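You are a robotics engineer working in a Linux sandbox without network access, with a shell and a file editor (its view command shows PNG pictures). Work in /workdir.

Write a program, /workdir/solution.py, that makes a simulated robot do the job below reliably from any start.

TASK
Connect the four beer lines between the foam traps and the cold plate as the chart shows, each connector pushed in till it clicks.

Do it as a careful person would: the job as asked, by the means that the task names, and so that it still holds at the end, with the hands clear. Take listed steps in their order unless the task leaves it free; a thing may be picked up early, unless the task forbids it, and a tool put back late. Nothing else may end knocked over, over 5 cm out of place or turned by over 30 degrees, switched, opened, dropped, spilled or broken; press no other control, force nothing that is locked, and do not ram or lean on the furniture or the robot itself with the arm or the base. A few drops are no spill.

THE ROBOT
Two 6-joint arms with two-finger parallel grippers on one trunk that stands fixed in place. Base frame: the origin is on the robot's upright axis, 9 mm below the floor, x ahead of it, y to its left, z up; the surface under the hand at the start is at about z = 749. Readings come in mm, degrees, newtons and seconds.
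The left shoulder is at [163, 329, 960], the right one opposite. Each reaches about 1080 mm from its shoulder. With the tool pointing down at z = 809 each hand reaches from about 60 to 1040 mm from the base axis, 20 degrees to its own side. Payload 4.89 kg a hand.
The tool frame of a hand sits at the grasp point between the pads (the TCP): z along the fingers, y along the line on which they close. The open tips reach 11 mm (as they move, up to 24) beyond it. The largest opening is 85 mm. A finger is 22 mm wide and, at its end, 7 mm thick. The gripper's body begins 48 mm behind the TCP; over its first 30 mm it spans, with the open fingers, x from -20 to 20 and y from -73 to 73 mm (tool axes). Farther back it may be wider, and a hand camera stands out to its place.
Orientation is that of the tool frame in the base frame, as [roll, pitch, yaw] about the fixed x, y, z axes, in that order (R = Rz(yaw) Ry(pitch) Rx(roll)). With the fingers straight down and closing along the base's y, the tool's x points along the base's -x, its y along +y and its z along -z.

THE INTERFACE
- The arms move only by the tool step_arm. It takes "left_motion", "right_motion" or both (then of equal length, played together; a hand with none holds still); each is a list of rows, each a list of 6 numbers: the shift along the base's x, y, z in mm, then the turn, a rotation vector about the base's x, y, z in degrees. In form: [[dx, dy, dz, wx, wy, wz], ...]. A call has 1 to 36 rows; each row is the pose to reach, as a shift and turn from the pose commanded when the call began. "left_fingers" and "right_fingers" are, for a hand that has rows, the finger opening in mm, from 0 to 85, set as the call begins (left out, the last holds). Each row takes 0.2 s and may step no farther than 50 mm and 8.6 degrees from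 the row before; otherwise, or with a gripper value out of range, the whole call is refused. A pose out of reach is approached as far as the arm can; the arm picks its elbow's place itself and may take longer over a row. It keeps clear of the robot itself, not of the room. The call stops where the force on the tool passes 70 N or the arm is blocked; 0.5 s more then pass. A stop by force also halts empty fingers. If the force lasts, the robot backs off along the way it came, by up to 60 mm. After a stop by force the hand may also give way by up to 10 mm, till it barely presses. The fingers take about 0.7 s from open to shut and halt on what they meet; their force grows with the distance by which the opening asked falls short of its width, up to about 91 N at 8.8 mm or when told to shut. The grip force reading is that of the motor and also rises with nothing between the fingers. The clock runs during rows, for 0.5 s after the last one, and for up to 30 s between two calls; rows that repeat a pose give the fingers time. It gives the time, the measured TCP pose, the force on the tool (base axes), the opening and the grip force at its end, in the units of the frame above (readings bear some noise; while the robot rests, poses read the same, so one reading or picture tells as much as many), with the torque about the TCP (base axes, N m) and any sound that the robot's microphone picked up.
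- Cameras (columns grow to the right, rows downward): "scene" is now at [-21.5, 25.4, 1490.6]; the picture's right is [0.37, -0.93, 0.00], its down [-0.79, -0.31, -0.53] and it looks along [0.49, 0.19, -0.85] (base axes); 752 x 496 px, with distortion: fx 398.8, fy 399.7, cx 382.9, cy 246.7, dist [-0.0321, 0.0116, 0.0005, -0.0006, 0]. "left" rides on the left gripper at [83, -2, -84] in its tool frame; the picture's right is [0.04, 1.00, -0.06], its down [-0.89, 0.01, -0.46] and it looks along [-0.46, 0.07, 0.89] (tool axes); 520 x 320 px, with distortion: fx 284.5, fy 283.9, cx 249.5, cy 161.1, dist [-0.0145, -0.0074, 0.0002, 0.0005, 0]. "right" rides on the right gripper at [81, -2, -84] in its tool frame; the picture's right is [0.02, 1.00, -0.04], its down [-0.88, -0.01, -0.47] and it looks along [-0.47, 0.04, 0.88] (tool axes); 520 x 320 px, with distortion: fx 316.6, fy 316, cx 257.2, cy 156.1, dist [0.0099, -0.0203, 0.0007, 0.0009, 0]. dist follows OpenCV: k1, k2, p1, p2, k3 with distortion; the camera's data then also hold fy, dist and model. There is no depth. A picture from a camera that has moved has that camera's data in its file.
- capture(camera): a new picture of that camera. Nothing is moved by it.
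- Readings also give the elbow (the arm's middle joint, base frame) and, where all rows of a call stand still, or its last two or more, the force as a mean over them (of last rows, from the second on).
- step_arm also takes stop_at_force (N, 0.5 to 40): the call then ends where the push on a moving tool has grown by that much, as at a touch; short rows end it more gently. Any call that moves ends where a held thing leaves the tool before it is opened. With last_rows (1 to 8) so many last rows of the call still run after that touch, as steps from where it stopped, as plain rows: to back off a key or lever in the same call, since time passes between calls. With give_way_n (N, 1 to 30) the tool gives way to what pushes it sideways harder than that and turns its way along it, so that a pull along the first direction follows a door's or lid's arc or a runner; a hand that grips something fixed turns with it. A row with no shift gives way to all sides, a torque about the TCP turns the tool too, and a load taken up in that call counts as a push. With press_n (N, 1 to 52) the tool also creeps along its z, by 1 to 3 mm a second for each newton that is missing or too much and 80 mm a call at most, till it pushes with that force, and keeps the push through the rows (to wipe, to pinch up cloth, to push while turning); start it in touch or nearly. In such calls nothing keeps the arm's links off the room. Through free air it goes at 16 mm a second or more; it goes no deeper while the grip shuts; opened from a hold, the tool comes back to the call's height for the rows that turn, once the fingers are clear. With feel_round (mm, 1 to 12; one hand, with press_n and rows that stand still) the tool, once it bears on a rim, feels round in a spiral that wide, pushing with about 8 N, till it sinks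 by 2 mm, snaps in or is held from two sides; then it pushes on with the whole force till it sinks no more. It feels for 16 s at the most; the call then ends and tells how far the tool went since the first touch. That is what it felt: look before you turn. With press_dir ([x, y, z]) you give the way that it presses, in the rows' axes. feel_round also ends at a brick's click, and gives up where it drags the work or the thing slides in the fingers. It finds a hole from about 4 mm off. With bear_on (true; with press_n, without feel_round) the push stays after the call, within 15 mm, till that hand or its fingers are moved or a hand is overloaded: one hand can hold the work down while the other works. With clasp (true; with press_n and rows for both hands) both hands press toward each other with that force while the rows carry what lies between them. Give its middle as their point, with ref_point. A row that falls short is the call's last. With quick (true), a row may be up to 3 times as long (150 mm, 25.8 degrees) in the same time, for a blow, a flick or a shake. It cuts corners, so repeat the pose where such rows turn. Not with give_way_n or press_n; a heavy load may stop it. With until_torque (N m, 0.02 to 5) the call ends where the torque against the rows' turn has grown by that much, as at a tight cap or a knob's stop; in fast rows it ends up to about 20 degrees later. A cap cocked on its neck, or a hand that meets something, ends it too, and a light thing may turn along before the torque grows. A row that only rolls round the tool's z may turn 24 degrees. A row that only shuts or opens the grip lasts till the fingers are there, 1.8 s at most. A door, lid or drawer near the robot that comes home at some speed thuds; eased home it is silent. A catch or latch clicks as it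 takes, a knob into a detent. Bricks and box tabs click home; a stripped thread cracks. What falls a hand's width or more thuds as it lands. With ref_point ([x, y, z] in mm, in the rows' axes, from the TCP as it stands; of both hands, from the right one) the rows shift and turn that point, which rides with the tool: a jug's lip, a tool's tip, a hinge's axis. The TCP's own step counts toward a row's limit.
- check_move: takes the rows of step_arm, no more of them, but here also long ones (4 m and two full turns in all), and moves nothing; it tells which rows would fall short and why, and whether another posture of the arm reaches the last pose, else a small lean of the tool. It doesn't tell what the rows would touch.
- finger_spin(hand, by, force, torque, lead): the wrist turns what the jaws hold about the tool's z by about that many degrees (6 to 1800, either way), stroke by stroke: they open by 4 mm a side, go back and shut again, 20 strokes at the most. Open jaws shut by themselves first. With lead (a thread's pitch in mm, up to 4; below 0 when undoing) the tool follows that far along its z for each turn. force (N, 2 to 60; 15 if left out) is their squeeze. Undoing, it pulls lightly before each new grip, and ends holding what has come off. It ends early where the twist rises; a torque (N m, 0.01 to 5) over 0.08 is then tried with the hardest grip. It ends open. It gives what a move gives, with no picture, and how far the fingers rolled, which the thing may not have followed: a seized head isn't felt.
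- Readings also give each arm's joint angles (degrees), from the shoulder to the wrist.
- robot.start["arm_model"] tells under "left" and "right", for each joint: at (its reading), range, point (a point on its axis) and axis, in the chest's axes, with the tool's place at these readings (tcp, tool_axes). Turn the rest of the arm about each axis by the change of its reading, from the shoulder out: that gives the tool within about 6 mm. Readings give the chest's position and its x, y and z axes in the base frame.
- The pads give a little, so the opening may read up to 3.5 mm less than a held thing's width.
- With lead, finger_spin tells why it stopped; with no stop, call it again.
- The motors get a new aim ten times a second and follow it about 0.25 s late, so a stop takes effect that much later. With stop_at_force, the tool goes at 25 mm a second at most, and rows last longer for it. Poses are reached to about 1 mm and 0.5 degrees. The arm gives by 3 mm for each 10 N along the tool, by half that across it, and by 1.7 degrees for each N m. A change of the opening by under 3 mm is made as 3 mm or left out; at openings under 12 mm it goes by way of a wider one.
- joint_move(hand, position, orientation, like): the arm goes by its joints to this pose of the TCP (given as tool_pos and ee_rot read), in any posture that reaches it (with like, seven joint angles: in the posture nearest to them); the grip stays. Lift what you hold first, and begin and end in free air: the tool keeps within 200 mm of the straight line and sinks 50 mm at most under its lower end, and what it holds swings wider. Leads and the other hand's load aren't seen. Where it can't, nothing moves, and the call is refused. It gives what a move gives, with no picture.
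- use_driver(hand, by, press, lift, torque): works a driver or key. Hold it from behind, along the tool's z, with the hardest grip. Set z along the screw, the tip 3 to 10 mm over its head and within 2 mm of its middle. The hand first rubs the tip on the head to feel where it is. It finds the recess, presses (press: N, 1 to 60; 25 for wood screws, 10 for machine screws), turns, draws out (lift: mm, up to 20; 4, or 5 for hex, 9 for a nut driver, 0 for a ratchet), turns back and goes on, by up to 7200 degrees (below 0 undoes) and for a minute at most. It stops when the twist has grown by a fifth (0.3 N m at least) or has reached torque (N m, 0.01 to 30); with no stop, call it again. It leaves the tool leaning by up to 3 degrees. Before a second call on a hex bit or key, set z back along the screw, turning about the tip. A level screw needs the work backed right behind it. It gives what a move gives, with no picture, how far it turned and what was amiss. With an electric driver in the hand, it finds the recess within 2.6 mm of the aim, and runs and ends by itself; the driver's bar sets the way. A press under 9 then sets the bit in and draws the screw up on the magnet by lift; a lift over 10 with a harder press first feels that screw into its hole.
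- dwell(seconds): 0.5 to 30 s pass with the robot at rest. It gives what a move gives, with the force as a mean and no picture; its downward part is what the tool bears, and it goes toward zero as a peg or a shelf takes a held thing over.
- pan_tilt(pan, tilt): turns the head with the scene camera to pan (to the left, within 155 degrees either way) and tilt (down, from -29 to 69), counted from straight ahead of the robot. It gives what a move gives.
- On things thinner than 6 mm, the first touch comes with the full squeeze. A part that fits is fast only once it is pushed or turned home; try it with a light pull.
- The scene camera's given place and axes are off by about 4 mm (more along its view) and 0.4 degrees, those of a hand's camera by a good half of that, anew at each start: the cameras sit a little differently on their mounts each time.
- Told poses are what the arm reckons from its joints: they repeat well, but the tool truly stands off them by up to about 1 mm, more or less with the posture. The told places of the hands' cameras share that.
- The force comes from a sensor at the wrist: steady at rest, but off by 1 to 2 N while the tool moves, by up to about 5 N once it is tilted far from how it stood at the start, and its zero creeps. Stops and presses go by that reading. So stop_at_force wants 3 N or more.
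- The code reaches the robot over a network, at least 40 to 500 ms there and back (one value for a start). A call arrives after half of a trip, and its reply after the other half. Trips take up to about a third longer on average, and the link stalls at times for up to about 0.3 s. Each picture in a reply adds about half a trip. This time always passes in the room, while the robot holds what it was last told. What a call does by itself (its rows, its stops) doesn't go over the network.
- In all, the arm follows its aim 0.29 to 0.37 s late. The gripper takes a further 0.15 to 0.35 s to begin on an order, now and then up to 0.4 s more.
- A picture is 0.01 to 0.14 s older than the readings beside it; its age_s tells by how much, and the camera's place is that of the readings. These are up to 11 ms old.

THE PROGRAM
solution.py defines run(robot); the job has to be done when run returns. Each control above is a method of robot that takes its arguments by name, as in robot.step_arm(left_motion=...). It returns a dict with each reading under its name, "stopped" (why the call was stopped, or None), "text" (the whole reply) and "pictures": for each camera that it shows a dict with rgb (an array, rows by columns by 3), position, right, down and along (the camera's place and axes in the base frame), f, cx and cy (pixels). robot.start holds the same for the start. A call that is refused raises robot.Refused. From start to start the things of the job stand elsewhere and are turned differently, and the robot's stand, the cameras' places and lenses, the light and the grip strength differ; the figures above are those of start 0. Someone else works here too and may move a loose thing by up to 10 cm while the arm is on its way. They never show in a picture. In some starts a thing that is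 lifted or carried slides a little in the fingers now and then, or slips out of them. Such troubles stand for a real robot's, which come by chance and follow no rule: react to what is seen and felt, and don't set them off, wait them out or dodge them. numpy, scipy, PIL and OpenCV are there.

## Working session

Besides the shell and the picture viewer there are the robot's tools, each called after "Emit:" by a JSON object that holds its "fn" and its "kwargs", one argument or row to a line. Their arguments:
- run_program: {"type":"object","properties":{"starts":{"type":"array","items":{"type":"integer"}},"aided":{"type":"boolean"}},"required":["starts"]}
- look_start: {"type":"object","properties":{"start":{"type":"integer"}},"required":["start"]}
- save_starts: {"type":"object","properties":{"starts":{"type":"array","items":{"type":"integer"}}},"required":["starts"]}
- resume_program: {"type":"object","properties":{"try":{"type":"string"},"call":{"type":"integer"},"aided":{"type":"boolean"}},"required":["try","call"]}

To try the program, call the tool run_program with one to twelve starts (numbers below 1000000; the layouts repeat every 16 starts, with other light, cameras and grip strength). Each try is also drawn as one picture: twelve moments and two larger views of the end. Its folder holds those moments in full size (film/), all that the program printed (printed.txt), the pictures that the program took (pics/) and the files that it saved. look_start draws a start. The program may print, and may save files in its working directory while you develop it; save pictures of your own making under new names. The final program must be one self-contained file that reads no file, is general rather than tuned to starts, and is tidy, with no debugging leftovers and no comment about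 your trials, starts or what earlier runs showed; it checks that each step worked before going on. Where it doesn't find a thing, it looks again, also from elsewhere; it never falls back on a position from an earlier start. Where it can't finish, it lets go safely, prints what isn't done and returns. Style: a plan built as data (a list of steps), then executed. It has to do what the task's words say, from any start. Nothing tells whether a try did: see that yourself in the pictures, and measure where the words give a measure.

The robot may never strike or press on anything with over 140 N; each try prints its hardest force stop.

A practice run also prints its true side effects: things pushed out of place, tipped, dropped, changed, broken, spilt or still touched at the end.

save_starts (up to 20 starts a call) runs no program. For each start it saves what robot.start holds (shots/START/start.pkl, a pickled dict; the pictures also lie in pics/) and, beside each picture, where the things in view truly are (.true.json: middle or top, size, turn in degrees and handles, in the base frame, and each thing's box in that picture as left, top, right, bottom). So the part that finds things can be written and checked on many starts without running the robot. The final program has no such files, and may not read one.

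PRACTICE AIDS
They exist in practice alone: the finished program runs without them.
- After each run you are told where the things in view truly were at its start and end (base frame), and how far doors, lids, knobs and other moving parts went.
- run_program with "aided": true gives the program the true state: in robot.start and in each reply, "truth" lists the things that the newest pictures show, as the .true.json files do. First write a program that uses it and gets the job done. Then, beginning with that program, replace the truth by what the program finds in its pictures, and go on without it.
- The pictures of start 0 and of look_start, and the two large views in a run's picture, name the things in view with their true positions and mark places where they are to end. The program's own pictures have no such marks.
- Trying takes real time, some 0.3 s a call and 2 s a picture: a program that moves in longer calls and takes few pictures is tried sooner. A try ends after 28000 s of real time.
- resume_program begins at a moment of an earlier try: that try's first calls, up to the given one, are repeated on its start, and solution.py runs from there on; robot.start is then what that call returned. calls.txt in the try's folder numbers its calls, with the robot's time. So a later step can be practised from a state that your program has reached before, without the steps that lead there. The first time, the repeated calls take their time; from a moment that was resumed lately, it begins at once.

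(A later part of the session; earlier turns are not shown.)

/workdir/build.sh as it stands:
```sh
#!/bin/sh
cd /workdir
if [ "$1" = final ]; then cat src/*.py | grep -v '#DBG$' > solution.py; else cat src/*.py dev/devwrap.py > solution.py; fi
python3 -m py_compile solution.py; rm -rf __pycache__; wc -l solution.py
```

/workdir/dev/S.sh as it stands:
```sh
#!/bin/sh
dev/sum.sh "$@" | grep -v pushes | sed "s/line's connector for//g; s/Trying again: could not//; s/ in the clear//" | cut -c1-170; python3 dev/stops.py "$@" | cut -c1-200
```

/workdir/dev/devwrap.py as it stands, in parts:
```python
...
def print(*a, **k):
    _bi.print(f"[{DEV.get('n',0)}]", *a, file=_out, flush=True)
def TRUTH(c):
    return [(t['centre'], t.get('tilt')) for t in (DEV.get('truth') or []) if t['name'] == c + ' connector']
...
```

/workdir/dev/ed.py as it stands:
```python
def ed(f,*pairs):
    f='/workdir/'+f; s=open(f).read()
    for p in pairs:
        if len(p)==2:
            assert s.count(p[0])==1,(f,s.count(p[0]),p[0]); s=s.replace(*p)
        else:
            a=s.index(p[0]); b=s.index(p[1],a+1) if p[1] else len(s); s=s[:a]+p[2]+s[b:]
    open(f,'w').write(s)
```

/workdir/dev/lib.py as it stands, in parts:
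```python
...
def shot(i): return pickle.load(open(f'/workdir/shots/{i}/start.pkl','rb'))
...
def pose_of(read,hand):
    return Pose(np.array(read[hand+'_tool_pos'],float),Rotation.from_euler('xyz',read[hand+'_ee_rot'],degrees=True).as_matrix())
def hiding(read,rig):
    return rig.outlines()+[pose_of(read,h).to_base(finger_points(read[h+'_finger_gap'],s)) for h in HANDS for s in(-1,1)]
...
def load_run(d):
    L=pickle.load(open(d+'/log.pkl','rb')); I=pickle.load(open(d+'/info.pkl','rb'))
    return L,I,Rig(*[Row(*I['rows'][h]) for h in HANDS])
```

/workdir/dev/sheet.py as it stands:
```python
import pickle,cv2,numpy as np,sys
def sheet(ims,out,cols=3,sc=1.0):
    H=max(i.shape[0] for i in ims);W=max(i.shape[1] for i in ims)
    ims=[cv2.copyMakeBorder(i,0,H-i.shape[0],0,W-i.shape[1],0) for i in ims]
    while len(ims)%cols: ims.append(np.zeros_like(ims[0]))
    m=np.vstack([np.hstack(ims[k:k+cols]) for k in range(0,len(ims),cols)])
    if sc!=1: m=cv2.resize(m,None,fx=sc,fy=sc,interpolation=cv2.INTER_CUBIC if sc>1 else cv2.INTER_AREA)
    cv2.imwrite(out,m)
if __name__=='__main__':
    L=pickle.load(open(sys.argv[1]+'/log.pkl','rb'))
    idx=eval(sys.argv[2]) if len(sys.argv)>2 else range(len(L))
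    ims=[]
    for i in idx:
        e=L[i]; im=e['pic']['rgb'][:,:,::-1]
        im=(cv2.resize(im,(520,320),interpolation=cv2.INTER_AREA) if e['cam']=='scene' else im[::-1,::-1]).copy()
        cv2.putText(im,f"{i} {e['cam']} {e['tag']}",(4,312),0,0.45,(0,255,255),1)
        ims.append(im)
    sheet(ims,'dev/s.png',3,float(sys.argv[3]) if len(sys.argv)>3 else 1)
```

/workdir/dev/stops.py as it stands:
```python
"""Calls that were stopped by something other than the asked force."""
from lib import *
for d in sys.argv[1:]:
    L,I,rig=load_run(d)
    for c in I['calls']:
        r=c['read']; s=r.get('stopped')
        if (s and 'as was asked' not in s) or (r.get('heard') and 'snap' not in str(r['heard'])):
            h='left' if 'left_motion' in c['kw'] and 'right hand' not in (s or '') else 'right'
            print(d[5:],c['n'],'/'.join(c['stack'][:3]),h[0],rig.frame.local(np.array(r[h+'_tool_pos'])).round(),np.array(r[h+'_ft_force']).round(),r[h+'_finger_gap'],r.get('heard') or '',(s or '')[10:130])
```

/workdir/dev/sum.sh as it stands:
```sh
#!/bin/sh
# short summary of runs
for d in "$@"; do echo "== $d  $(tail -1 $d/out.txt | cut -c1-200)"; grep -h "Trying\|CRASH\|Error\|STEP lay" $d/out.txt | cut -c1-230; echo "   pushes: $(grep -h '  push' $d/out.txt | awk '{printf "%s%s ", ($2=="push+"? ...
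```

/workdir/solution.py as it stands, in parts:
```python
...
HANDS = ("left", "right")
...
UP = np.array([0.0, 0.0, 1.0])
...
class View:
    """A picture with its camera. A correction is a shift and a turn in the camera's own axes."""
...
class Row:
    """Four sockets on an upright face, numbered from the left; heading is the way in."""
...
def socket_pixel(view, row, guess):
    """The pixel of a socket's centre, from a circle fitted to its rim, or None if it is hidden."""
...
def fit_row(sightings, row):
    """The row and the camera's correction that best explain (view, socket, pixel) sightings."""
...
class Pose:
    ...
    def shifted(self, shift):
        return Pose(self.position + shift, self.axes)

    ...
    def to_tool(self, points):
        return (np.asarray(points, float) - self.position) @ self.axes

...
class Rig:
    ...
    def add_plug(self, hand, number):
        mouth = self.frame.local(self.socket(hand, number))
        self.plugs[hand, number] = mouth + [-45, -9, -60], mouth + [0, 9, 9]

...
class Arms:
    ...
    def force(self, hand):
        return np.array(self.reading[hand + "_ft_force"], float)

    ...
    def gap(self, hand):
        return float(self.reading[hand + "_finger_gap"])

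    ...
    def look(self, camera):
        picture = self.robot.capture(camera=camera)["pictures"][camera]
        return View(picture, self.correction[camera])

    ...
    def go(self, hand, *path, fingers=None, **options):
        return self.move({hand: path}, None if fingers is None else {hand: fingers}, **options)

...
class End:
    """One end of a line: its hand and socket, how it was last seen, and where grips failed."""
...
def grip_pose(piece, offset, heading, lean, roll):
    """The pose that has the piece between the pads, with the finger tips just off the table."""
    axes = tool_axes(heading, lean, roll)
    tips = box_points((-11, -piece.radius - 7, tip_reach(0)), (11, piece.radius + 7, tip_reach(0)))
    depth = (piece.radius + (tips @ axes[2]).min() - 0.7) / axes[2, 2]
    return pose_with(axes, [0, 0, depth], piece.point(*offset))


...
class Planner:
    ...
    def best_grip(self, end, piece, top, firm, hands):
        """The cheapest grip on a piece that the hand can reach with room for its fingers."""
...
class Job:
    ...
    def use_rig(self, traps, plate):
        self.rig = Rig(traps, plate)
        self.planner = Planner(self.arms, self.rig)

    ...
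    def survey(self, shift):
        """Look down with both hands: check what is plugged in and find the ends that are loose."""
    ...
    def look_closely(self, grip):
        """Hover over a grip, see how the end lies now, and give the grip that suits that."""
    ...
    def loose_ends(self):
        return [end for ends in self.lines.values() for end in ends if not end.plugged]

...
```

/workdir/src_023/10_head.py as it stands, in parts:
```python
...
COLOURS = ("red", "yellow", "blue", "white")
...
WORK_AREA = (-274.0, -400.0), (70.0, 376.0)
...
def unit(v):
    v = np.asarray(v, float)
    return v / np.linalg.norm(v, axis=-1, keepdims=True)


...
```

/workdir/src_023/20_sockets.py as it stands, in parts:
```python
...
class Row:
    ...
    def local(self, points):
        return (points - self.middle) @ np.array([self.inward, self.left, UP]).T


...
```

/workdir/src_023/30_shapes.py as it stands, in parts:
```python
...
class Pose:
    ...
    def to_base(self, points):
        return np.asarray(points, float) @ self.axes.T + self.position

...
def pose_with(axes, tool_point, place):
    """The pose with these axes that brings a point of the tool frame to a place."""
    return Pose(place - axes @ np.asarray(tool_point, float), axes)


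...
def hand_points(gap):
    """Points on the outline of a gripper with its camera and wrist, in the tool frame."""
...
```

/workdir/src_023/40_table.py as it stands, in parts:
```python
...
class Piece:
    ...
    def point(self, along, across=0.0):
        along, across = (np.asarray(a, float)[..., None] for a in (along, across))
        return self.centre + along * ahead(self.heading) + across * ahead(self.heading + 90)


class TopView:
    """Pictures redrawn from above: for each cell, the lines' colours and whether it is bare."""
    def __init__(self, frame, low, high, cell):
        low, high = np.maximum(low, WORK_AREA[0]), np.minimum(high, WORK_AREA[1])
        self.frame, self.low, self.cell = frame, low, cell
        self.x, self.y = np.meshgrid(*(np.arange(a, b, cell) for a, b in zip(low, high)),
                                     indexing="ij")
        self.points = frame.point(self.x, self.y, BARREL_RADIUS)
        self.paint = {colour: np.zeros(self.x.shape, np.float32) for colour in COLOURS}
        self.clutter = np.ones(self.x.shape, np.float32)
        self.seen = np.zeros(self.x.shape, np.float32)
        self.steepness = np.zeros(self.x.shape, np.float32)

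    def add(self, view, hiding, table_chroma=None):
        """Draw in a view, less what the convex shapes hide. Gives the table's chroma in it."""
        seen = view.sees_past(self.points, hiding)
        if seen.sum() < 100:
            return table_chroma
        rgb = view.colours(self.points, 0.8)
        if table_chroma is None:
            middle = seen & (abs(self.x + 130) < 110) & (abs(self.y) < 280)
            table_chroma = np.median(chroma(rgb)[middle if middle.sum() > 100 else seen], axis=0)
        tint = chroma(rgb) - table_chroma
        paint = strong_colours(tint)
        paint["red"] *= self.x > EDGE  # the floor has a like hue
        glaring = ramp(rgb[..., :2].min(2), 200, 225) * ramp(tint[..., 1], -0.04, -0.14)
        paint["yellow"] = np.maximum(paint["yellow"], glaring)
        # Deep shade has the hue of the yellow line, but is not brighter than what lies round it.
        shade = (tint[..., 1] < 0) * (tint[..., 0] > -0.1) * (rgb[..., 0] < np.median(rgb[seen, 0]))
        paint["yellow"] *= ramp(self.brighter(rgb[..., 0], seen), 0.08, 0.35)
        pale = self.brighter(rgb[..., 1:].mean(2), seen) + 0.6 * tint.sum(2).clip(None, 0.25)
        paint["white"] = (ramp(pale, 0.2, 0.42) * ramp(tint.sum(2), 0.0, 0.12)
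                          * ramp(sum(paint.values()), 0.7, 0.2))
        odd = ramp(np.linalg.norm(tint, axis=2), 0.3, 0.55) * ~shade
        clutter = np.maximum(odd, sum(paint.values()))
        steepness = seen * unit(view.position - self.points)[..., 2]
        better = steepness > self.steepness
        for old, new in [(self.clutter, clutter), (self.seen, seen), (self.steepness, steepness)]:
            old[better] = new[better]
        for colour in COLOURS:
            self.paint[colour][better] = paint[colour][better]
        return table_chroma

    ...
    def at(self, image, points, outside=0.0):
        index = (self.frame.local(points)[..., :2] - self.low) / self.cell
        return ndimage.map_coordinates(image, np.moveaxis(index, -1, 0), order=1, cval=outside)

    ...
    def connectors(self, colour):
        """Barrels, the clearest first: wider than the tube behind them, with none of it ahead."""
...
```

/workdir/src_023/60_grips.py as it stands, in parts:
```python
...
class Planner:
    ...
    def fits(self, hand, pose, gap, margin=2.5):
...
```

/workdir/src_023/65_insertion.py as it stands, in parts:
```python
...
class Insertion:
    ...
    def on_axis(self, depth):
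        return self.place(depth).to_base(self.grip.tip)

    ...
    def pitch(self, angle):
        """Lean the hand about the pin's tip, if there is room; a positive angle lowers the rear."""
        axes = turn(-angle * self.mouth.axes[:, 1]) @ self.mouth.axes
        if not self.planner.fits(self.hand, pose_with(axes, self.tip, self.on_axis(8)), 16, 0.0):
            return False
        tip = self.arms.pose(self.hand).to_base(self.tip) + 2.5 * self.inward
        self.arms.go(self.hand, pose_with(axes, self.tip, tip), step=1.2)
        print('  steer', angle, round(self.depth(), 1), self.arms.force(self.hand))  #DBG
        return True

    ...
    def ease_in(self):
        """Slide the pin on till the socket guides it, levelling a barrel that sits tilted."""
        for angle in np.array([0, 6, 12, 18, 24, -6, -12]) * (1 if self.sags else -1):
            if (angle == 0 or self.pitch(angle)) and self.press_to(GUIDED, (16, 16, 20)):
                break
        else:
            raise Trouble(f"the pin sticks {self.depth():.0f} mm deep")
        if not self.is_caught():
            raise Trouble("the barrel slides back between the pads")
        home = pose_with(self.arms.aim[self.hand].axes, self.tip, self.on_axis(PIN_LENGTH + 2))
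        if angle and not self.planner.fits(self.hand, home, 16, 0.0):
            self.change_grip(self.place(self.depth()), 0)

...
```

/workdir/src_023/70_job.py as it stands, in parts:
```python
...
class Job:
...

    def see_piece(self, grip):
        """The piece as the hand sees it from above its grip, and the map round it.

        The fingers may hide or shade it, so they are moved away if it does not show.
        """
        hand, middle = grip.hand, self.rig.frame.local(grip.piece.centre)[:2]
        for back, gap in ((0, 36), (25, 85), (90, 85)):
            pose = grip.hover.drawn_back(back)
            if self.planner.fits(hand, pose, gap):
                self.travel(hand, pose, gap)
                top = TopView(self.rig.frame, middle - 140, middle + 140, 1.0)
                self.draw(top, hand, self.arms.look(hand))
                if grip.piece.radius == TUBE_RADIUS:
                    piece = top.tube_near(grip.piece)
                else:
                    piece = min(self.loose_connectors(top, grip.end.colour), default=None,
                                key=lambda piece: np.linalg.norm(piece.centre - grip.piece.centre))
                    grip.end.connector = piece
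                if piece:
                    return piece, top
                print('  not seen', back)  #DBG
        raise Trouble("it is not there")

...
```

```bash
cd /workdir && cat > dev/mkresume.py <<'E'
# mkresume.py RUN START REFRUN "blue,yellow:left" [extra.py] : dev solution that resumes with injected calibration
from lib import *
import subprocess
d,start,ref,plugged=sys.argv[1:5]
cache=f'/tmp/calib_{os.path.basename(d)}.pkl'
S=shot(int(start))
if os.path.exists(d+'/info.pkl'):
    I=pickle.load(open(d+'/info.pkl','rb')); rows,corr=I['rows'],I['corr']
elif os.path.exists(cache): rows,corr=pickle.load(open(cache,'rb'))
else:
    _,I,rig=load_run(ref); rows={}; corr={}
    for h in HANDS:
        sg=[]; row=rig.rows[h]
        for f in sorted(glob.glob(f'{d}/pics/0[0-5][0-9]_{h}.png'))[1:7]:
            p=json.load(open(f[:-3]+'json')); p['rgb']=cv2.imread(f)[:,:,::-1]; v=View(p)
            sg+=[(v,k,px) for k,px in enumerate(socket_pixel(v,row,s) for s in row.sockets) if px is not None]
        row,corr[h],e=fit_row(sg,row); rows[h]=(row.middle,row.heading,row.pitch); print(h,len(sg),e,row.middle)
    pickle.dump((rows,corr),open(cache,'wb'))
eye={h:pose_of(S,h).to_tool(S['pictures'][h]['position']).tolist() for h in HANDS}
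subprocess.run('./build.sh',shell=True)
rows={h:(np.array(r[0]).tolist(),float(r[1]),float(r[2])) for h,r in rows.items()}; corr={h:np.array(c).tolist() for h,c in corr.items()}
open('solution.py','a').write(f'''
_run2 = run
def run(robot):
    s = robot.start
    s['arm_model'] = {json.loads(json.dumps(S['arm_model'],default=lambda a:a.tolist()))!r}
    s.setdefault('chest position', {list(S['chest position'])!r})
    if 'left_tool_pos' not in s: s.update(robot.dwell(seconds=0.5))
    s['pictures'] = {{h: dict(position=[0, 0, 0]) for h in HANDS}}
    _run2(robot)
def _find(self):
    self.arms.eye = {{h: np.array(e) for h, e in {eye!r}.items()}}
    self.arms.correction.update({{h: np.array(c) for h, c in {corr!r}.items()}})
    self.use_rig(*[Row(np.array(r[0]), r[1], r[2]) for r in {rows!r}.values()])
    self.lines = {{c: [End(c, h, k) for h, k in zip(HANDS, ks)] for c, ks in dict(red=(0, 1), yellow=(1, 0), blue=(2, 3), white=(3, 2)).items()}}
    for end in self.loose_ends():
        if {{end.colour, end.colour + ':' + end.hand}} & set({plugged.split(',')!r}):
            end.plugged = True; self.rig.add_plug(end.hand, end.socket)
Job.find_rig = _find; Job.measure_row = lambda self, hand: None; Job.learn_chart = lambda self: None
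'''+(open(sys.argv[5]).read() if len(sys.argv)>5 else ''))
E
cat > /tmp/x1.py <<'E'
def _exp(self):
    for k in range(3):
        self.survey((0, 0))
        end = self.lines['red'][0]
        grip = self.planner.best_grip(end, end.connector, self.top, False, ['left'])
        grip = self.look_closely(grip)
        if k == 2: break
        pose = grip_pose(grip.piece, (-12, 0), grip.piece.heading, 0, 0)
        self.arms.go('left', pose.shifted(60 * UP), fingers=6)
        self.arms.go('left', pose.shifted(60 * UP))
        print(self.arms.go('left', pose.shifted(10 * UP), step=4, stop_at_force=8), self.arms.pose('left').position - pose.position, self.arms.force('left'), self.arms.gap('left'))
        self.arms.look('left'); print(TRUTH('red'))
        self.arms.go('left', pose.shifted(100 * UP))
        self.arms.look('left'); print(TRUTH('red'))
Job.connect_lines = _exp
E
python3 dev/mkresume.py runs/023_start104 104 runs/021_start72 blue,yellow /tmp/x1.py; sed -n '412,416p;520,524p' runs/023_start104/calls.txt
```

```text
1939 solution.py
left 24 0.10682889933205786 [443.6 315.2 770.1]
right 23 0.06995603209490753 [448.7  55.9 770.6]
412 662.7 s step_arm
413 664.0 s step_arm
414 665.0 s step_arm
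415 666.0 s step_arm
416 668.6 s step_arm
520 843.9 s check_move
521 847.9 s step_arm
522 851.0 s step_arm
523 852.9 s step_arm
524 853.9 s step_arm
```

Emit:
{"fn": "resume_program", "kwargs": {
  "try": "023_start104",
  "call": 413,
  "aided": true
}}

```text
start 104: the program ran to its end; ended at 674 s after 8 calls; force stops 0; side effects: red line b was dropped, not set down; picture: runs/025_start104/film.png
truly, at the start (base frame, mm): red beer line middle [424.0, 174.0, 736.0]; red connector middle [413.0, 419.0, 739.0], turned 0.0 degrees; red connector middle [422.0, -51.0, 742.0], turned 9.0 degrees; yellow beer line middle [321.0, 258.0, 735.0]; yellow connector middle [317.0, 499.0, 739.0], turned 166.0 degrees; yellow connector middle [395.0, 28.0, 739.0], turned 17.0 degrees; blue beer line middle [368.0, 180.0, 737.0]; blue connector middle [345.0, 416.0, 739.0], turned 18.0 degrees; blue connector middle [303.0, -53.0, 739.0], turned 150.0 degrees; white beer line middle [249.0, 174.0, 735.0]; white connector middle [255.0, 419.0, 739.0], turned -178.0 degrees; white connector middle [236.0, -71.0, 739.0], turned -7.0 degrees; line chart middle [686.0, 169.0, 873.0], turned -90.0 degrees; tweed purse middle [588.0, -217.0, 743.0]; whisky box middle [399.0, -200.0, 749.0], turned -90.0 degrees; shortbread box middle [479.0, -250.0, 750.0], turned -91.0 degrees
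truly, at the end (base frame, mm): red beer line middle [328.0, 225.0, 749.0]; red connector middle [396.0, 338.0, 746.0], turned -90.0 degrees; red connector middle [427.0, 42.0, 741.0], turned 136.0 degrees; yellow beer line middle [312.0, 221.0, 752.0]; yellow connector middle [431.0, 340.0, 770.0], turned 100.0 degrees; yellow connector middle [435.0, 129.0, 771.0], turned -89.0 degrees; blue beer line middle [332.0, 129.0, 755.0]; blue connector middle [432.0, 291.0, 771.0], turned -84.0 degrees; blue connector middle [438.0, -17.0, 770.0], turned -88.0 degrees; white beer line middle [242.0, 176.0, 735.0]; white connector middle [255.0, 422.0, 739.0], turned 174.0 degrees; white connector middle [236.0, -71.0, 739.0], turned -4.0 degrees; whisky box middle [329.0, -201.0, 749.0], turned -87.0 degrees; whisky box middle [399.0, -200.0, 749.0], turned -90.0 degrees; whisky box middle [259.0, -203.0, 749.0], turned -89.0 degrees; shortbread box middle [479.0, -250.0, 750.0], turned -91.0 degrees
CRASH
```

Emit:
{"fn": "resume_program", "kwargs": {
  "try": "023_start104",
  "call": 521,
  "aided": true
}}

```text
start 104: the program ran to its end; ended at 893 s after 36 calls; force stops 0; side effects: red line b was dropped, not set down; picture: runs/026_start104/film.png
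truly, at the start (base frame, mm): red beer line middle [424.0, 174.0, 736.0]; red connector middle [413.0, 419.0, 739.0], turned 0.0 degrees; red connector middle [422.0, -51.0, 742.0], turned 9.0 degrees; yellow beer line middle [321.0, 258.0, 735.0]; yellow connector middle [317.0, 499.0, 739.0], turned 166.0 degrees; yellow connector middle [395.0, 28.0, 739.0], turned 17.0 degrees; blue beer line middle [368.0, 180.0, 737.0]; blue connector middle [345.0, 416.0, 739.0], turned 18.0 degrees; blue connector middle [303.0, -53.0, 739.0], turned 150.0 degrees; white beer line middle [249.0, 174.0, 735.0]; white connector middle [255.0, 419.0, 739.0], turned -178.0 degrees; white connector middle [236.0, -71.0, 739.0], turned -7.0 degrees; line chart middle [686.0, 169.0, 873.0], turned -90.0 degrees; tweed purse middle [588.0, -217.0, 743.0]; whisky box middle [399.0, -200.0, 749.0], turned -90.0 degrees; shortbread box middle [479.0, -250.0, 750.0], turned -91.0 degrees
truly, at the end (base frame, mm): red beer line middle [308.0, 212.0, 753.0]; red connector middle [365.0, 338.0, 745.0], turned -82.0 degrees; red connector middle [426.0, 37.0, 740.0], turned -170.0 degrees; yellow beer line middle [312.0, 220.0, 752.0]; yellow connector middle [431.0, 340.0, 770.0], turned 114.0 degrees; yellow connector middle [435.0, 129.0, 771.0], turned -90.0 degrees; blue beer line middle [331.0, 128.0, 755.0]; blue connector middle [432.0, 291.0, 770.0], turned -98.0 degrees; blue connector middle [438.0, -18.0, 770.0], turned -85.0 degrees; white beer line middle [242.0, 176.0, 735.0]; white connector middle [255.0, 422.0, 739.0], turned 174.0 degrees; white connector middle [236.0, -71.0, 739.0], turned -4.0 degrees; whisky box middle [329.0, -201.0, 749.0], turned -87.0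 degrees; whisky box middle [399.0, -200.0, 749.0], turned -90.0 degrees; whisky box middle [259.0, -203.0, 749.0], turned -89.0 degrees; shortbread box middle [479.0, -250.0, 750.0], turned -91.0 degrees
truly, parts that move: brown carton left top flap turns from 90 (shut) to 0 (open) degrees: 0 at the start, 0 to 0 on the way, 0 at the end
CRASH
```

```bash
cd /workdir && cat > dev/map.py <<'E'
import sys,os
d=sys.argv[1]
C=[int(l.split()[0]) for l in open(d+'/calls.txt') if 'capture' in l]
P=sorted(int(f.split('_')[0]) for f in os.listdir(d+'/pics') if f.endswith('png') and not f.startswith('000'))
print(len(C),len(P),[(p,c) for p,c in zip(P,C) if p+1 in P])
E
python3 dev/map.py runs/023_start104; tail -8 runs/025_start104/out.txt | cut -c1-200;  tail -12 runs/026_start104/out.txt | cut -c1-200
```

```text
144 144 [(68, 58), (99, 82), (117, 97), (132, 109), (226, 193), (253, 217), (276, 238), (301, 261), (322, 281), (414, 368), (500, 450), (522, 471), (592, 539), (614, 560), (695, 639), (719, 662), (820, 760), (846, 786), (873, 812), (881, 820), (889, 828), (909, 847), (991, 927), (1015, 951), (1023, 959), (1031, 967), (1056, 991), (1064, 999), (1072, 1007), (1094, 1028), (1115, 1049), (1136, 1070), (1226, 1158), (1323, 1254), (1524, 1452), (1751, 1677)]
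    ~~~~~~~~~~~^^^^^^^^^^^^^^^^^
  File "solution.py", line 1962, in _exp
    grip = self.planner.best_grip(end, end.connector, self.top, False, ['left'])
  File "solution.py", line 1072, in best_grip
    rolls = (0, 8, 16, 23, 30, 36) if piece.radius > TUBE_RADIUS else (0, 8, 16)
                                      ^^^^^^^^^^^^
AttributeError: 'NoneType' object has no attribute 'radius'

    execute(plan)
    ~~~~~~~^^^^^^
  File "solution.py", line 1351, in execute
    step.action(*step.arguments)
    ~~~~~~~~~~~^^^^^^^^^^^^^^^^^
  File "solution.py", line 1962, in _exp
    grip = self.planner.best_grip(end, end.connector, self.top, False, ['left'])
  File "solution.py", line 1072, in best_grip
    rolls = (0, 8, 16, 23, 30, 36) if piece.radius > TUBE_RADIUS else (0, 8, 16)
                                      ^^^^^^^^^^^^
AttributeError: 'NoneType' object has no attribute 'radius'
```

Emit:
{"fn": "resume_program", "kwargs": {
  "try": "023_start104",
  "call": 260,
  "aided": true
}}

```text
start 104: the program ran to its end; ended at 466 s after 36 calls; force stops 0; side effects: none; picture: runs/027_start104/film.png
truly, at the start (base frame, mm): red beer line middle [424.0, 174.0, 736.0]; red connector middle [413.0, 419.0, 739.0], turned 0.0 degrees; red connector middle [422.0, -51.0, 742.0], turned 9.0 degrees; yellow beer line middle [321.0, 258.0, 735.0]; yellow connector middle [317.0, 499.0, 739.0], turned 166.0 degrees; yellow connector middle [395.0, 28.0, 739.0], turned 17.0 degrees; blue beer line middle [368.0, 180.0, 737.0]; blue connector middle [345.0, 416.0, 739.0], turned 18.0 degrees; blue connector middle [303.0, -53.0, 739.0], turned 150.0 degrees; white beer line middle [249.0, 174.0, 735.0]; white connector middle [255.0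, 419.0, 739.0], turned -178.0 degrees; white connector middle [236.0, -71.0, 739.0], turned -7.0 degrees; line chart middle [686.0, 169.0, 873.0], turned -90.0 degrees; tweed purse middle [588.0, -217.0, 743.0]; whisky box middle [399.0, -200.0, 749.0], turned -90.0 degrees; shortbread box middle [479.0, -250.0, 750.0], turned -91.0 degrees
truly, at the end (base frame, mm): red beer line middle [291.0, 154.0, 749.0]; red connector middle [406.0, 243.0, 747.0], turned -107.0 degrees; red connector middle [280.0, -57.0, 741.0], turned 33.0 degrees; yellow beer line middle [321.0, 257.0, 735.0]; yellow connector middle [317.0, 499.0, 739.0], turned 166.0 degrees; yellow connector middle [396.0, 28.0, 739.0], turned 22.0 degrees; blue beer line middle [331.0, 128.0, 756.0]; blue connector middle [432.0, 291.0, 770.0], turned -97.0 degrees; blue connector middle [438.0, -18.0, 770.0], turned -83.0 degrees; white beer line middle [245.0, 175.0, 735.0]; white connector middle [256.0, 421.0, 739.0], turned 178.0 degrees; white connector middle [236.0, -71.0, 739.0], turned 176.0 degrees; line chart middle [686.0, 169.0, 873.0], turned -90.0 degrees; whisky box middle [329.0, -201.0, 749.0], turned -87.0 degrees; whisky box middle [399.0, -200.0, 749.0], turned -90.0 degrees; whisky box middle [259.0, -203.0, 749.0], turned -89.0 degrees
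```

Emit:
{"fn": "resume_program", "kwargs": {
  "try": "023_start104",
  "call": 470,
  "aided": true
}}

```text
start 104: the program ran to its end; ended at 810 s after 33 calls; force stops 0; side effects: none; picture: runs/028_start104/film.png
truly, at the start (base frame, mm): red beer line middle [424.0, 174.0, 736.0]; red connector middle [413.0, 419.0, 739.0], turned 0.0 degrees; red connector middle [422.0, -51.0, 742.0], turned 9.0 degrees; yellow beer line middle [321.0, 258.0, 735.0]; yellow connector middle [317.0, 499.0, 739.0], turned 166.0 degrees; yellow connector middle [395.0, 28.0, 739.0], turned 17.0 degrees; blue beer line middle [368.0, 180.0, 737.0]; blue connector middle [345.0, 416.0, 739.0], turned 18.0 degrees; blue connector middle [303.0, -53.0, 739.0], turned 150.0 degrees; white beer line middle [249.0, 174.0, 735.0]; white connector middle [255.0, 419.0, 739.0], turned -178.0 degrees; white connector middle [236.0, -71.0, 739.0], turned -7.0 degrees; line chart middle [686.0, 169.0, 873.0], turned -90.0 degrees; tweed purse middle [588.0, -217.0, 743.0]; whisky box middle [399.0, -200.0, 749.0], turned -90.0 degrees; shortbread box middle [479.0, -250.0, 750.0], turned -91.0 degrees
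truly, at the end (base frame, mm): red beer line middle [298.0, 176.0, 751.0]; red connector middle [375.0, 345.0, 746.0], turned -62.0 degrees; red connector middle [306.0, -48.0, 740.0], turned 129.0 degrees; yellow beer line middle [313.0, 219.0, 753.0]; yellow connector middle [431.0, 340.0, 770.0], turned 114.0 degrees; yellow connector middle [435.0, 129.0, 771.0], turned -89.0 degrees; blue beer line middle [331.0, 130.0, 748.0]; blue connector middle [432.0, 291.0, 770.0], turned -98.0 degrees; blue connector middle [438.0, -18.0, 770.0], turned -85.0 degrees; white beer line middle [241.0, 176.0, 735.0]; white connector middle [255.0, 422.0, 739.0], turned 174.0 degrees; white connector middle [236.0, -71.0, 739.0], turned 176.0 degrees; whisky box middle [329.0, -201.0, 749.0], turned -87.0 degrees; line chart middle [686.0, 169.0, 873.0], turned -90.0 degrees; whisky box middle [399.0, -200.0, 749.0], turned -90.0 degrees; whisky box middle [259.0, -203.0, 749.0], turned -89.0 degrees
truly, parts that move: brown carton left top flap turns from 90 (shut) to 0 (open) degrees: 0 at the start, 0 to 0 on the way, 0 at the end
```

```bash
cd /workdir && for d in runs/027* runs/028*; do echo == $d; grep -v "white\|yellow\|red right" $d/out.txt | tail -n +6 | cut -c1-220 | head -30; done
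```

```text
== runs/027_start104
[2]   red left (array([-37.6,  62.5,   7.8]), -10, 1.53) 53
[5]   close (array([407.3, 252.5, 738.8]), array([-0. ,  5.3,  0. ]), -19, 1.4) (11.0, 25.6, 2.4) [([406.0, 250.0, 748.0], 58), ([280.0, -57.0, 741.0], 81)]
[8]   close (array([410.4, 249.6, 738.8]), array([ 3.1, -2.9,  0. ]), 5, 1.5) (11.0, 29.6, 2.3) [([406.0, 250.0, 748.0], 58), ([280.0, -57.0, 741.0], 81)]
[11] stopped in row 10 (left hand): the force on the tool changed by as much as was asked; the commanded pose now lies on the row's line, as far along as the tool got [ 0.1  0.3 33.5] [-0.3  0.4  0.6] 6.3
[12] [([406.0, 250.0, 748.0], 58), ([280.0, -57.0, 741.0], 81)]
[14] [([406.0, 250.0, 748.0], 58), ([280.0, -57.0, 741.0], 81)]
[19]   red left (array([-38. ,  62.8,   7.8]), -11, 1.51) 53
[22]   close (array([407.8, 252. , 738.8]), array([0.9, 4.4, 0. ]), -18, 1.42) (11.0, 25.6, 2.4) [([406.0, 250.0, 748.0], 58), ([280.0, -57.0, 741.0], 81)]
[25] stopped in row 13 (left hand): the force on the tool changed by as much as was asked; the commanded pose now lies on the row's line, as far along as the tool got [ 0.3 -0.2 15.4] [ 0.8 -0.3  3.4] 5.7
[26] [([407.0, 247.0, 739.0], 88), ([282.0, -57.0, 740.0], 83)]
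[28] [([406.0, 243.0, 747.0], 60), ([280.0, -57.0, 741.0], 81)]
[33]   red left (array([-37.3,  55.5,   7.8]), -16, 1.4) 54
[36]   close (array([409.2, 244.3, 738.8]), array([1.4, 4. , 0. ]), -18, 1.44) (11.0, 29.6, 2.2) [([406.0, 243.0, 747.0], 60), ([280.0, -57.0, 741.0], 81)]
[36] All four lines are connected as the chart shows.
== runs/028_start104
[2]   red left (array([-70.8, 188. ,   7.8]), 93, 1.41) 55
[5]   close (array([370.3, 376.3, 738.8]), array([-1.4,  4.2,  0. ]), -9, 1.49) (11.0, 29.6, 0.9) [([370.0, 375.0, 747.0], 60), ([307.0, -46.0, 740.0], 85)]
[8] stopped in row 13 (left hand): the force on the tool changed by as much as was asked; the commanded pose now lies on the row's line, as far along as the tool got [ 0.3  0.6 15.2] [-1.7  1.8  3.4] 5.2
[9] [([370.0, 377.0, 739.0], 87), ([308.0, -46.0, 740.0], 86)]
[11] [([371.0, 348.0, 748.0], 57), ([305.0, -46.0, 741.0], 82)]
[16]   red left (array([-71.4, 163. ,   7.8]), 22, 1.46) 54
[19]   close (array([372.1, 348.7, 738.8]), array([0.5, 1.6, 0. ]), -3, 1.37) (0, 29.6, 5.4) [([371.0, 348.0, 748.0], 57), ([305.0, -46.0, 741.0], 82)]
[22] stopped in row 13 (left hand): the force on the tool changed by as much as was asked; the commanded pose now lies on the row's line, as far along as the tool got [-0.4  0.4 14.7] [0.3 1.  2.4] 5.7
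[23] [([374.0, 349.0, 739.0], 89), ([305.0, -48.0, 741.0], 83)]
[25] [([375.0, 345.0, 746.0], 62), ([306.0, -48.0, 740.0], 84)]
[30]   red left (array([-68.6, 161.5,   7.8]), 16, 1.36) 55
[33]   close (array([374. , 346.7, 738.8]), array([-0.4,  1. ,  0. ]), -2, 1.27) (0, 29.6, 5.1) [([375.0, 345.0, 746.0], 62), ([306.0, -48.0, 740.0], 84)]
[33] All four lines are connected as the chart shows.
```

```bash
cd /workdir && PYTHONPATH=dev:$PYTHONPATH python3 - <<'E'
from ed import ed
ed('src/65_insertion.py',
 ('np.array([0, 6, 12, 18, 24, -6, -12])','np.array([0, 6, 12, 18, 24, 30, 36, -6, -12])'),
 ('''        if not self.planner.fits(self.hand, pose_with(axes, self.tip, self.on_axis(8)), 16, 0.0):
''','''        pose = pose_with(axes, self.tip, self.on_axis(8))
        lowest = pose.to_base(hand_points(16))[:, 2].min() - self.planner.rig.table
        if lowest < 10 or not self.planner.fits(self.hand, pose, 16, 0.0):
            print('  no room', angle, lowest)  #DBG
'''))
E
python3 dev/mkresume.py runs/023_start104 104 runs/021_start72 blue,yellow
```

```text
1942 solution.py
```

Emit:
{"fn": "resume_program", "kwargs": {
  "try": "023_start104",
  "call": 470,
  "aided": true
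}}

```text
start 104: the program ran to its end; ended at 1402 s after 406 calls; force stops 0; side effects: none; picture: runs/029_start104/film.png
truly, at the start (base frame, mm): red beer line middle [424.0, 174.0, 736.0]; red connector middle [413.0, 419.0, 739.0], turned 0.0 degrees; red connector middle [422.0, -51.0, 742.0], turned 9.0 degrees; yellow beer line middle [321.0, 258.0, 735.0]; yellow connector middle [317.0, 499.0, 739.0], turned 166.0 degrees; yellow connector middle [395.0, 28.0, 739.0], turned 17.0 degrees; blue beer line middle [368.0, 180.0, 737.0]; blue connector middle [345.0, 416.0, 739.0], turned 18.0 degrees; blue connector middle [303.0, -53.0, 739.0], turned 150.0 degrees; white beer line middle [249.0, 174.0, 735.0]; white connector middle [255.0, 419.0, 739.0], turned -178.0 degrees; white connector middle [236.0, -71.0, 739.0], turned -7.0 degrees; line chart middle [686.0, 169.0, 873.0], turned -90.0 degrees; tweed purse middle [588.0, -217.0, 743.0]; whisky box middle [399.0, -200.0, 749.0], turned -90.0 degrees; shortbread box middle [479.0, -250.0, 750.0], turned -91.0 degrees
truly, at the end (base frame, mm): red beer line middle [335.0, 230.0, 754.0]; red connector middle [430.0, 389.0, 770.0], turned -88.0 degrees; red connector middle [436.0, 81.0, 771.0], turned -99.0 degrees; yellow beer line middle [332.0, 249.0, 752.0]; yellow connector middle [431.0, 341.0, 770.0], turned 97.0 degrees; yellow connector middle [435.0, 130.0, 771.0], turned -90.0 degrees; blue beer line middle [332.0, 128.0, 754.0]; blue connector middle [432.0, 291.0, 770.0], turned -96.0 degrees; blue connector middle [438.0, -18.0, 770.0], turned -84.0 degrees; white beer line middle [325.0, 165.0, 758.0]; white connector middle [433.0, 242.0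, 770.0], turned 93.0 degrees; white connector middle [437.0, 31.0, 770.0], turned 54.0 degrees; whisky box middle [329.0, -201.0, 749.0], turned -87.0 degrees; whisky box middle [399.0, -200.0, 749.0], turned -90.0 degrees; whisky box middle [259.0, -203.0, 749.0], turned -89.0 degrees; shortbread box middle [479.0, -250.0, 750.0], turned -91.0 degrees
```

```bash
cd /workdir && dev/S.sh runs/029*; head -90 runs/029*/out.txt | cut -c1-200
```

```text
== runs/029_start104  [406] All four lines are connected as the chart shows.
[61]  push home the red  ALE: could not ease the pin in: the pin sticks 4 mm deep
[93]  take the red  ALE: it is not there
[104] STEP lay the white  CIDER
[206] STEP lay the red  ALE
[232]  take the red  ALE: the fingers stand 4 mm apart, 7 mm above their place
[286]  push home the red  ALE: could not ease the pin in: the barrel slides back between the pads
029_start104 282 shift/press/press_to l [-24. 205.  69.] [0. 0. 1.] 0.0   row 1 (left hand): the held thing left the tool; the commanded pose is now the measured one
[0] STEP find the foam traps and the cold plate
[0] STEP measure the foam traps' sockets
[0] STEP measure the cold plate's sockets
[0] STEP read the chart
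[0] STEP connect the lines
[2]   red left (array([-70.7, 188.1,   7.8]), 93, 1.41) 55
[2]   red right (array([-142.6, -226.5,    7.8]), -108, 1.52) 55
[2]   white left (array([-187.1,  236.9,    7.8]), 83, 1.41) 56
[2]   white right (array([-215.9, -250.3,    7.8]), -96, 1.32) 56
[2]   plan red 7.1 [(11.0, 3.0), (11.0, 0.2)] []
[2]   plan white 13.9 [None, (11.0, 0.2)] [('white', 'left', 7.8, 11.0, 3.1)]
[2] STEP take the red line's connector for ALE
[5]   close (array([371.5, 377.3, 738.8]), array([-0.2,  5.1,  0. ]), -4, 1.45) (11.0, 29.6, 1.3) [([370.0, 375.0, 747.0], 60), ([307.0, -46.0, 740.0], 85)]
[9]   took -0.2 15.5 [ 1.2  0.3 -0.3] [ 0.1 -0.2 -0.2  0.3 -0.1  0.2]
[10] STEP take the red line's connector for socket 2
[13]   close (array([307.1, -46.1, 738.8]), array([-1. , -2.5,  0. ]), 0, 1.54) (11.0, 29.6, 0.2) [([370.0, 375.0, 749.0], 60), ([307.0, -46.0, 740.0], 85)]
[17]   took 0.5 15.5 [1.2 0.  0.6] [-0.3 -0.2  0.5  0.1 -0.2 -0.2]
[18] STEP carry the red line to its sockets
[22] STEP push home the red line's connector for ALE
[23] STEP feel for the socket
[29]   push+ 12 8.5 [-12.7  -1.3   3. ] []
[29]   push 0 -8 8.5
[36]   push+ 12 1.0 [-9.9 -1.1  2.6] []
[36]   push 0 0 1.0
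[37]   push+ 12 1.0 [-13.6  -1.5   5.6] []
[38]   push+ 12 1.0 [-13.7   1.7   3.1] []
[45]   push+ 12 0.4 [-10.7   0.    5.5] []
[45]   push -2 0 0.4
[49]   push+ 12 2.6 [-12.   -1.4   5.4] []
[49]   push 2 0 2.6
[49] STEP ease the pin in
[50]   push+ 16 4.2 [-11.1   1.    3.2] []
[51]   push+ 16 4.1 [-14.   -1.5   4.1] []
[52]   push+ 20 4.2 [-21.   -1.4   5.5] []
[53]   steer 6 4.2 [-8.6 -0.7  4.9]
[54]   push+ 16 4.2 [-17.4   0.1   5.7] []
[55]   push+ 16 4.2 [-14.7   0.7   4.8] []
[56]   push+ 20 4.2 [-19.   -0.6   4.2] []
[56]   no room 12 27.685670365065903
[56]   no room 18 23.55685591111353
[56]   no room 24 19.600433857518738
[56]   no room 30 15.859751592234943
[56]   no room 36 11.567247875629278
[57]   steer -6 3.9 [-4.9  0.8 -6.5]
[58]   push+ 16 3.9 [-17.9  -0.4   2.3] []
[59]   push+ 16 3.9 [-17.5  -0.4   2.1] []
[60]   push+ 20 3.9 [-17.8  -0.5   2.3] []
[60]   no room -12 44.61835383192226
[61] Trying again: could not push home the red line's connector for ALE: could not ease the pin in: the pin sticks 4 mm deep
[63]   lay [-73.1 208.8  28. ] [-0.6 22.8  0.  -0.   0.   0.5]
[70]   lay [-107.  -245.6   27.3] [ 35.2 -22.2   0.   -0.    0.   18. ]
[83]   red left (array([-72. , 159.8,   7.8]), 21, 1.23) 56
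[83]   red right (array([-109.3, -248.1,    7.8]), -83, 1.41) 56
[83]   white left (array([-187.3,  236.8,    7.8]), 83, 1.39) 56
[83]   white right (array([-215.9, -250.1,    7.8]), -96, 1.32) 56
[83]   plan red 12.5 [None, (11.0, 0.2)] [('red', 'left', 7.8, 0, 5.2)]
[83]   plan white 13.9 [None, (11.0, 0.2)] [('white', 'left', 7.8, 11.0, 3.1)]
[83] STEP take the red line's connector for ALE
[86]   not seen 0
[90]   not seen 25
[93]   not seen 90
[93] Trying again: could not take the red line's connector for ALE: it is not there
[97]   red left (array([-72. , 159.6,   7.8]), 21, 1.22) 56
[97]   red right (array([-109.4, -248.2,    7.8]), -83, 1.41) 56
[97]   white left (array([-187.2,  236.5,    7.8]), 83, 1.4) 56
[97]   white right (array([-216. , -250.3,    7.8]), -96, 1.31) 56
[97]   plan red 16.2 [None, (11.0, 0.2)] [('red', 'left', 7.8, 0, 8.3)]
[97]   plan white 13.9 [None, (11.0, 0.2)] [('white', 'left', 7.8, 11.0, 3.1)]
[97] STEP take the white line's connector for CIDER
[100]   close (array([254.7, 420.9, 738.8]), array([0.4, 2.7, 0. ]), -1, 1.43) (11.0, 29.6, 3.1) [([255.0, 422.0, 739.0], 90), ([236.0, -71.0, 739.0], 90)]
[104]   took 0.7 15.5 [2.9 2.6 0.5] [ 0.1 -0.5  0.2  0.1  0.1 -0. ]
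[104] STEP lay the white line's connector for CIDER in the clear
[106]   lay [-109.2  231.8   30.7] [68.8  3.4  0.   0.   0.   7.2]
[116]   red left (array([-74.1, 159.3,   7.8]), 21, 1.28) 56
[116]   red right (array([-110.2, -247.4,    7.8]), -85, 1.46) 56
[116]   white left (array([-118.6,  243.8,    7.8]), 69, 1.45) 56
[116]   white right (array([-220. , -220.9,    7.8]), -86, 1.39) 56
[116]   plan red 16.2 [None, (11.0, 0.2)] [('red', 'left', 7.8, 0, 8.4)]
[116]   plan white 12.7 [(11.0, 1.6), (11.0, 0.2)] []
[116] STEP take the white line's connector for CIDER
[119]   close (array([323.9, 428.5, 738.8]), array([1.1, 1.5, 0. ]), 0, 1.46) (11.0, 29.6, 1.6) [([324.0, 430.0, 739.0], 90), ([231.0, -42.0, 739.0], 90)]
[123]   took -0.2 15.1 [1.6 1.  0.1] [-0.2 -0.3 -0.1 -0.2  0.3  0. ]
[124] STEP take the white line's connector for socket 3
[127]   close (array([231. , -43.5, 738.8]), array([ 0.5, -3.8,  0. ]), -1, 1.42) (11.0, 29.6, 0.2) [([324.0, 430.0, 741.0], 90), ([231.0, -42.0, 739.0], 90)]
[132]   took 0.3 15.5 [1.1 0.1 0.7] [ 1.  -0.1  0.3 -0.   0.1  0.3]
[133] STEP carry the white line to its sockets
[137] STEP push home the white line's connector for CIDER
[138] STEP feel for the socket
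[141]   push+ 12 1.5 [-11.4   1.5   2.1] []
[141]   push 0 -8 1.5
```

```bash
cd /workdir && PYTHONPATH=dev:$PYTHONPATH python3 - <<'E'
from ed import ed
ed('src/40_table.py',
 ('''        self.steepness = np.zeros(self.x.shape, np.float32)
''','''        self.sights = np.zeros(self.points.shape, np.float32)
'''),
 ('''        steepness = seen * unit(view.position - self.points)[..., 2]
        better = steepness > self.steepness
        for old, new in [(self.clutter, clutter), (self.seen, seen), (self.steepness, steepness)]:
''','''        sights = unit(view.position - self.points)
        better = seen & (sights[..., 2] > self.sights[..., 2])
        for old, new in [(self.clutter, clutter), (self.seen, seen), (self.sights, sights)]:
'''))
E
cat > dev/mk_dip.py <<'E'
# collect (survey patch, close patch, truth) for barrels
from lib import *
from multiprocessing import Pool
def patch(top,p):
    a,b=np.meshgrid(np.arange(-30,30.1,1.),np.arange(-15,15.1,1.)); P=p.point(a,b)
    return dict(a=a,b=b,P=P,paint=top.at(top.paint[p.colour],P),seen=top.at(top.seen,P),other=sum(top.at(top.paint[c],P) for c in COLOURS if c!=p.colour),
        sight=np.stack([top.at(top.sights[...,k],P) for k in range(3)],-1),centre=p.centre,heading=p.heading)
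def one(d):
    out=[]
    try: L,I,rig=load_run(d)
    except Exception: return out
    tc={}; top=None
    for i,e in enumerate(L):
        if not e['truth']: continue
        if 'survey' in e['stack']:
            if e['cam']=='left': top=TopView(rig.frame,*WORK_AREA,2.0)
            top.add(View(e['pic'],e['corr']),hiding(e['read'],rig),tc.get(e['cam'])) if e['cam'] in tc else tc.update({e['cam']:top.add(View(e['pic'],e['corr']),hiding(e['read'],rig))})
        elif 'see_piece' in e['stack'] and top:
            p=pose_of(e['read'],e['cam']); aim=p.to_base([0,0,98])-25*UP
            t=min((t for t in e['truth'] if 'connector' in t['name']),key=lambda t:np.linalg.norm(t['centre']-aim),default=None)
            if not t or np.linalg.norm((t['centre']-aim)[:2])>25: continue
            c=t['name'].split()[0]; m=rig.frame.local(aim)[:2]
            near=TopView(rig.frame,m-100,m+100,1.0); near.add(View(e['pic'],e['corr']),hiding(e['read'],rig),tc[e['cam']])
            Q=[min(x.connectors(c),key=lambda q:np.linalg.norm(q.centre-t['centre']),default=None) for x in (top,near)]
            if None in Q or np.linalg.norm(Q[0].centre-Q[1].centre)>20: continue
            out.append(dict(d=d,n=e['n'],c=c,t=t,table=rig.table,views=[patch(x,q) for x,q in zip((top,near),Q)]))
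    return out
R=sum(Pool(2).map(one,sys.argv[1:],1),[]); pickle.dump(R,open('/tmp/dip.pkl','wb')); print(len(R))
E
time python3 dev/mk_dip.py runs/018* runs/019* runs/021* runs/027* runs/028* runs/029*
```

```text
351
real	0m56.771s
user	1m48.166s
sys	0m1.527s
```

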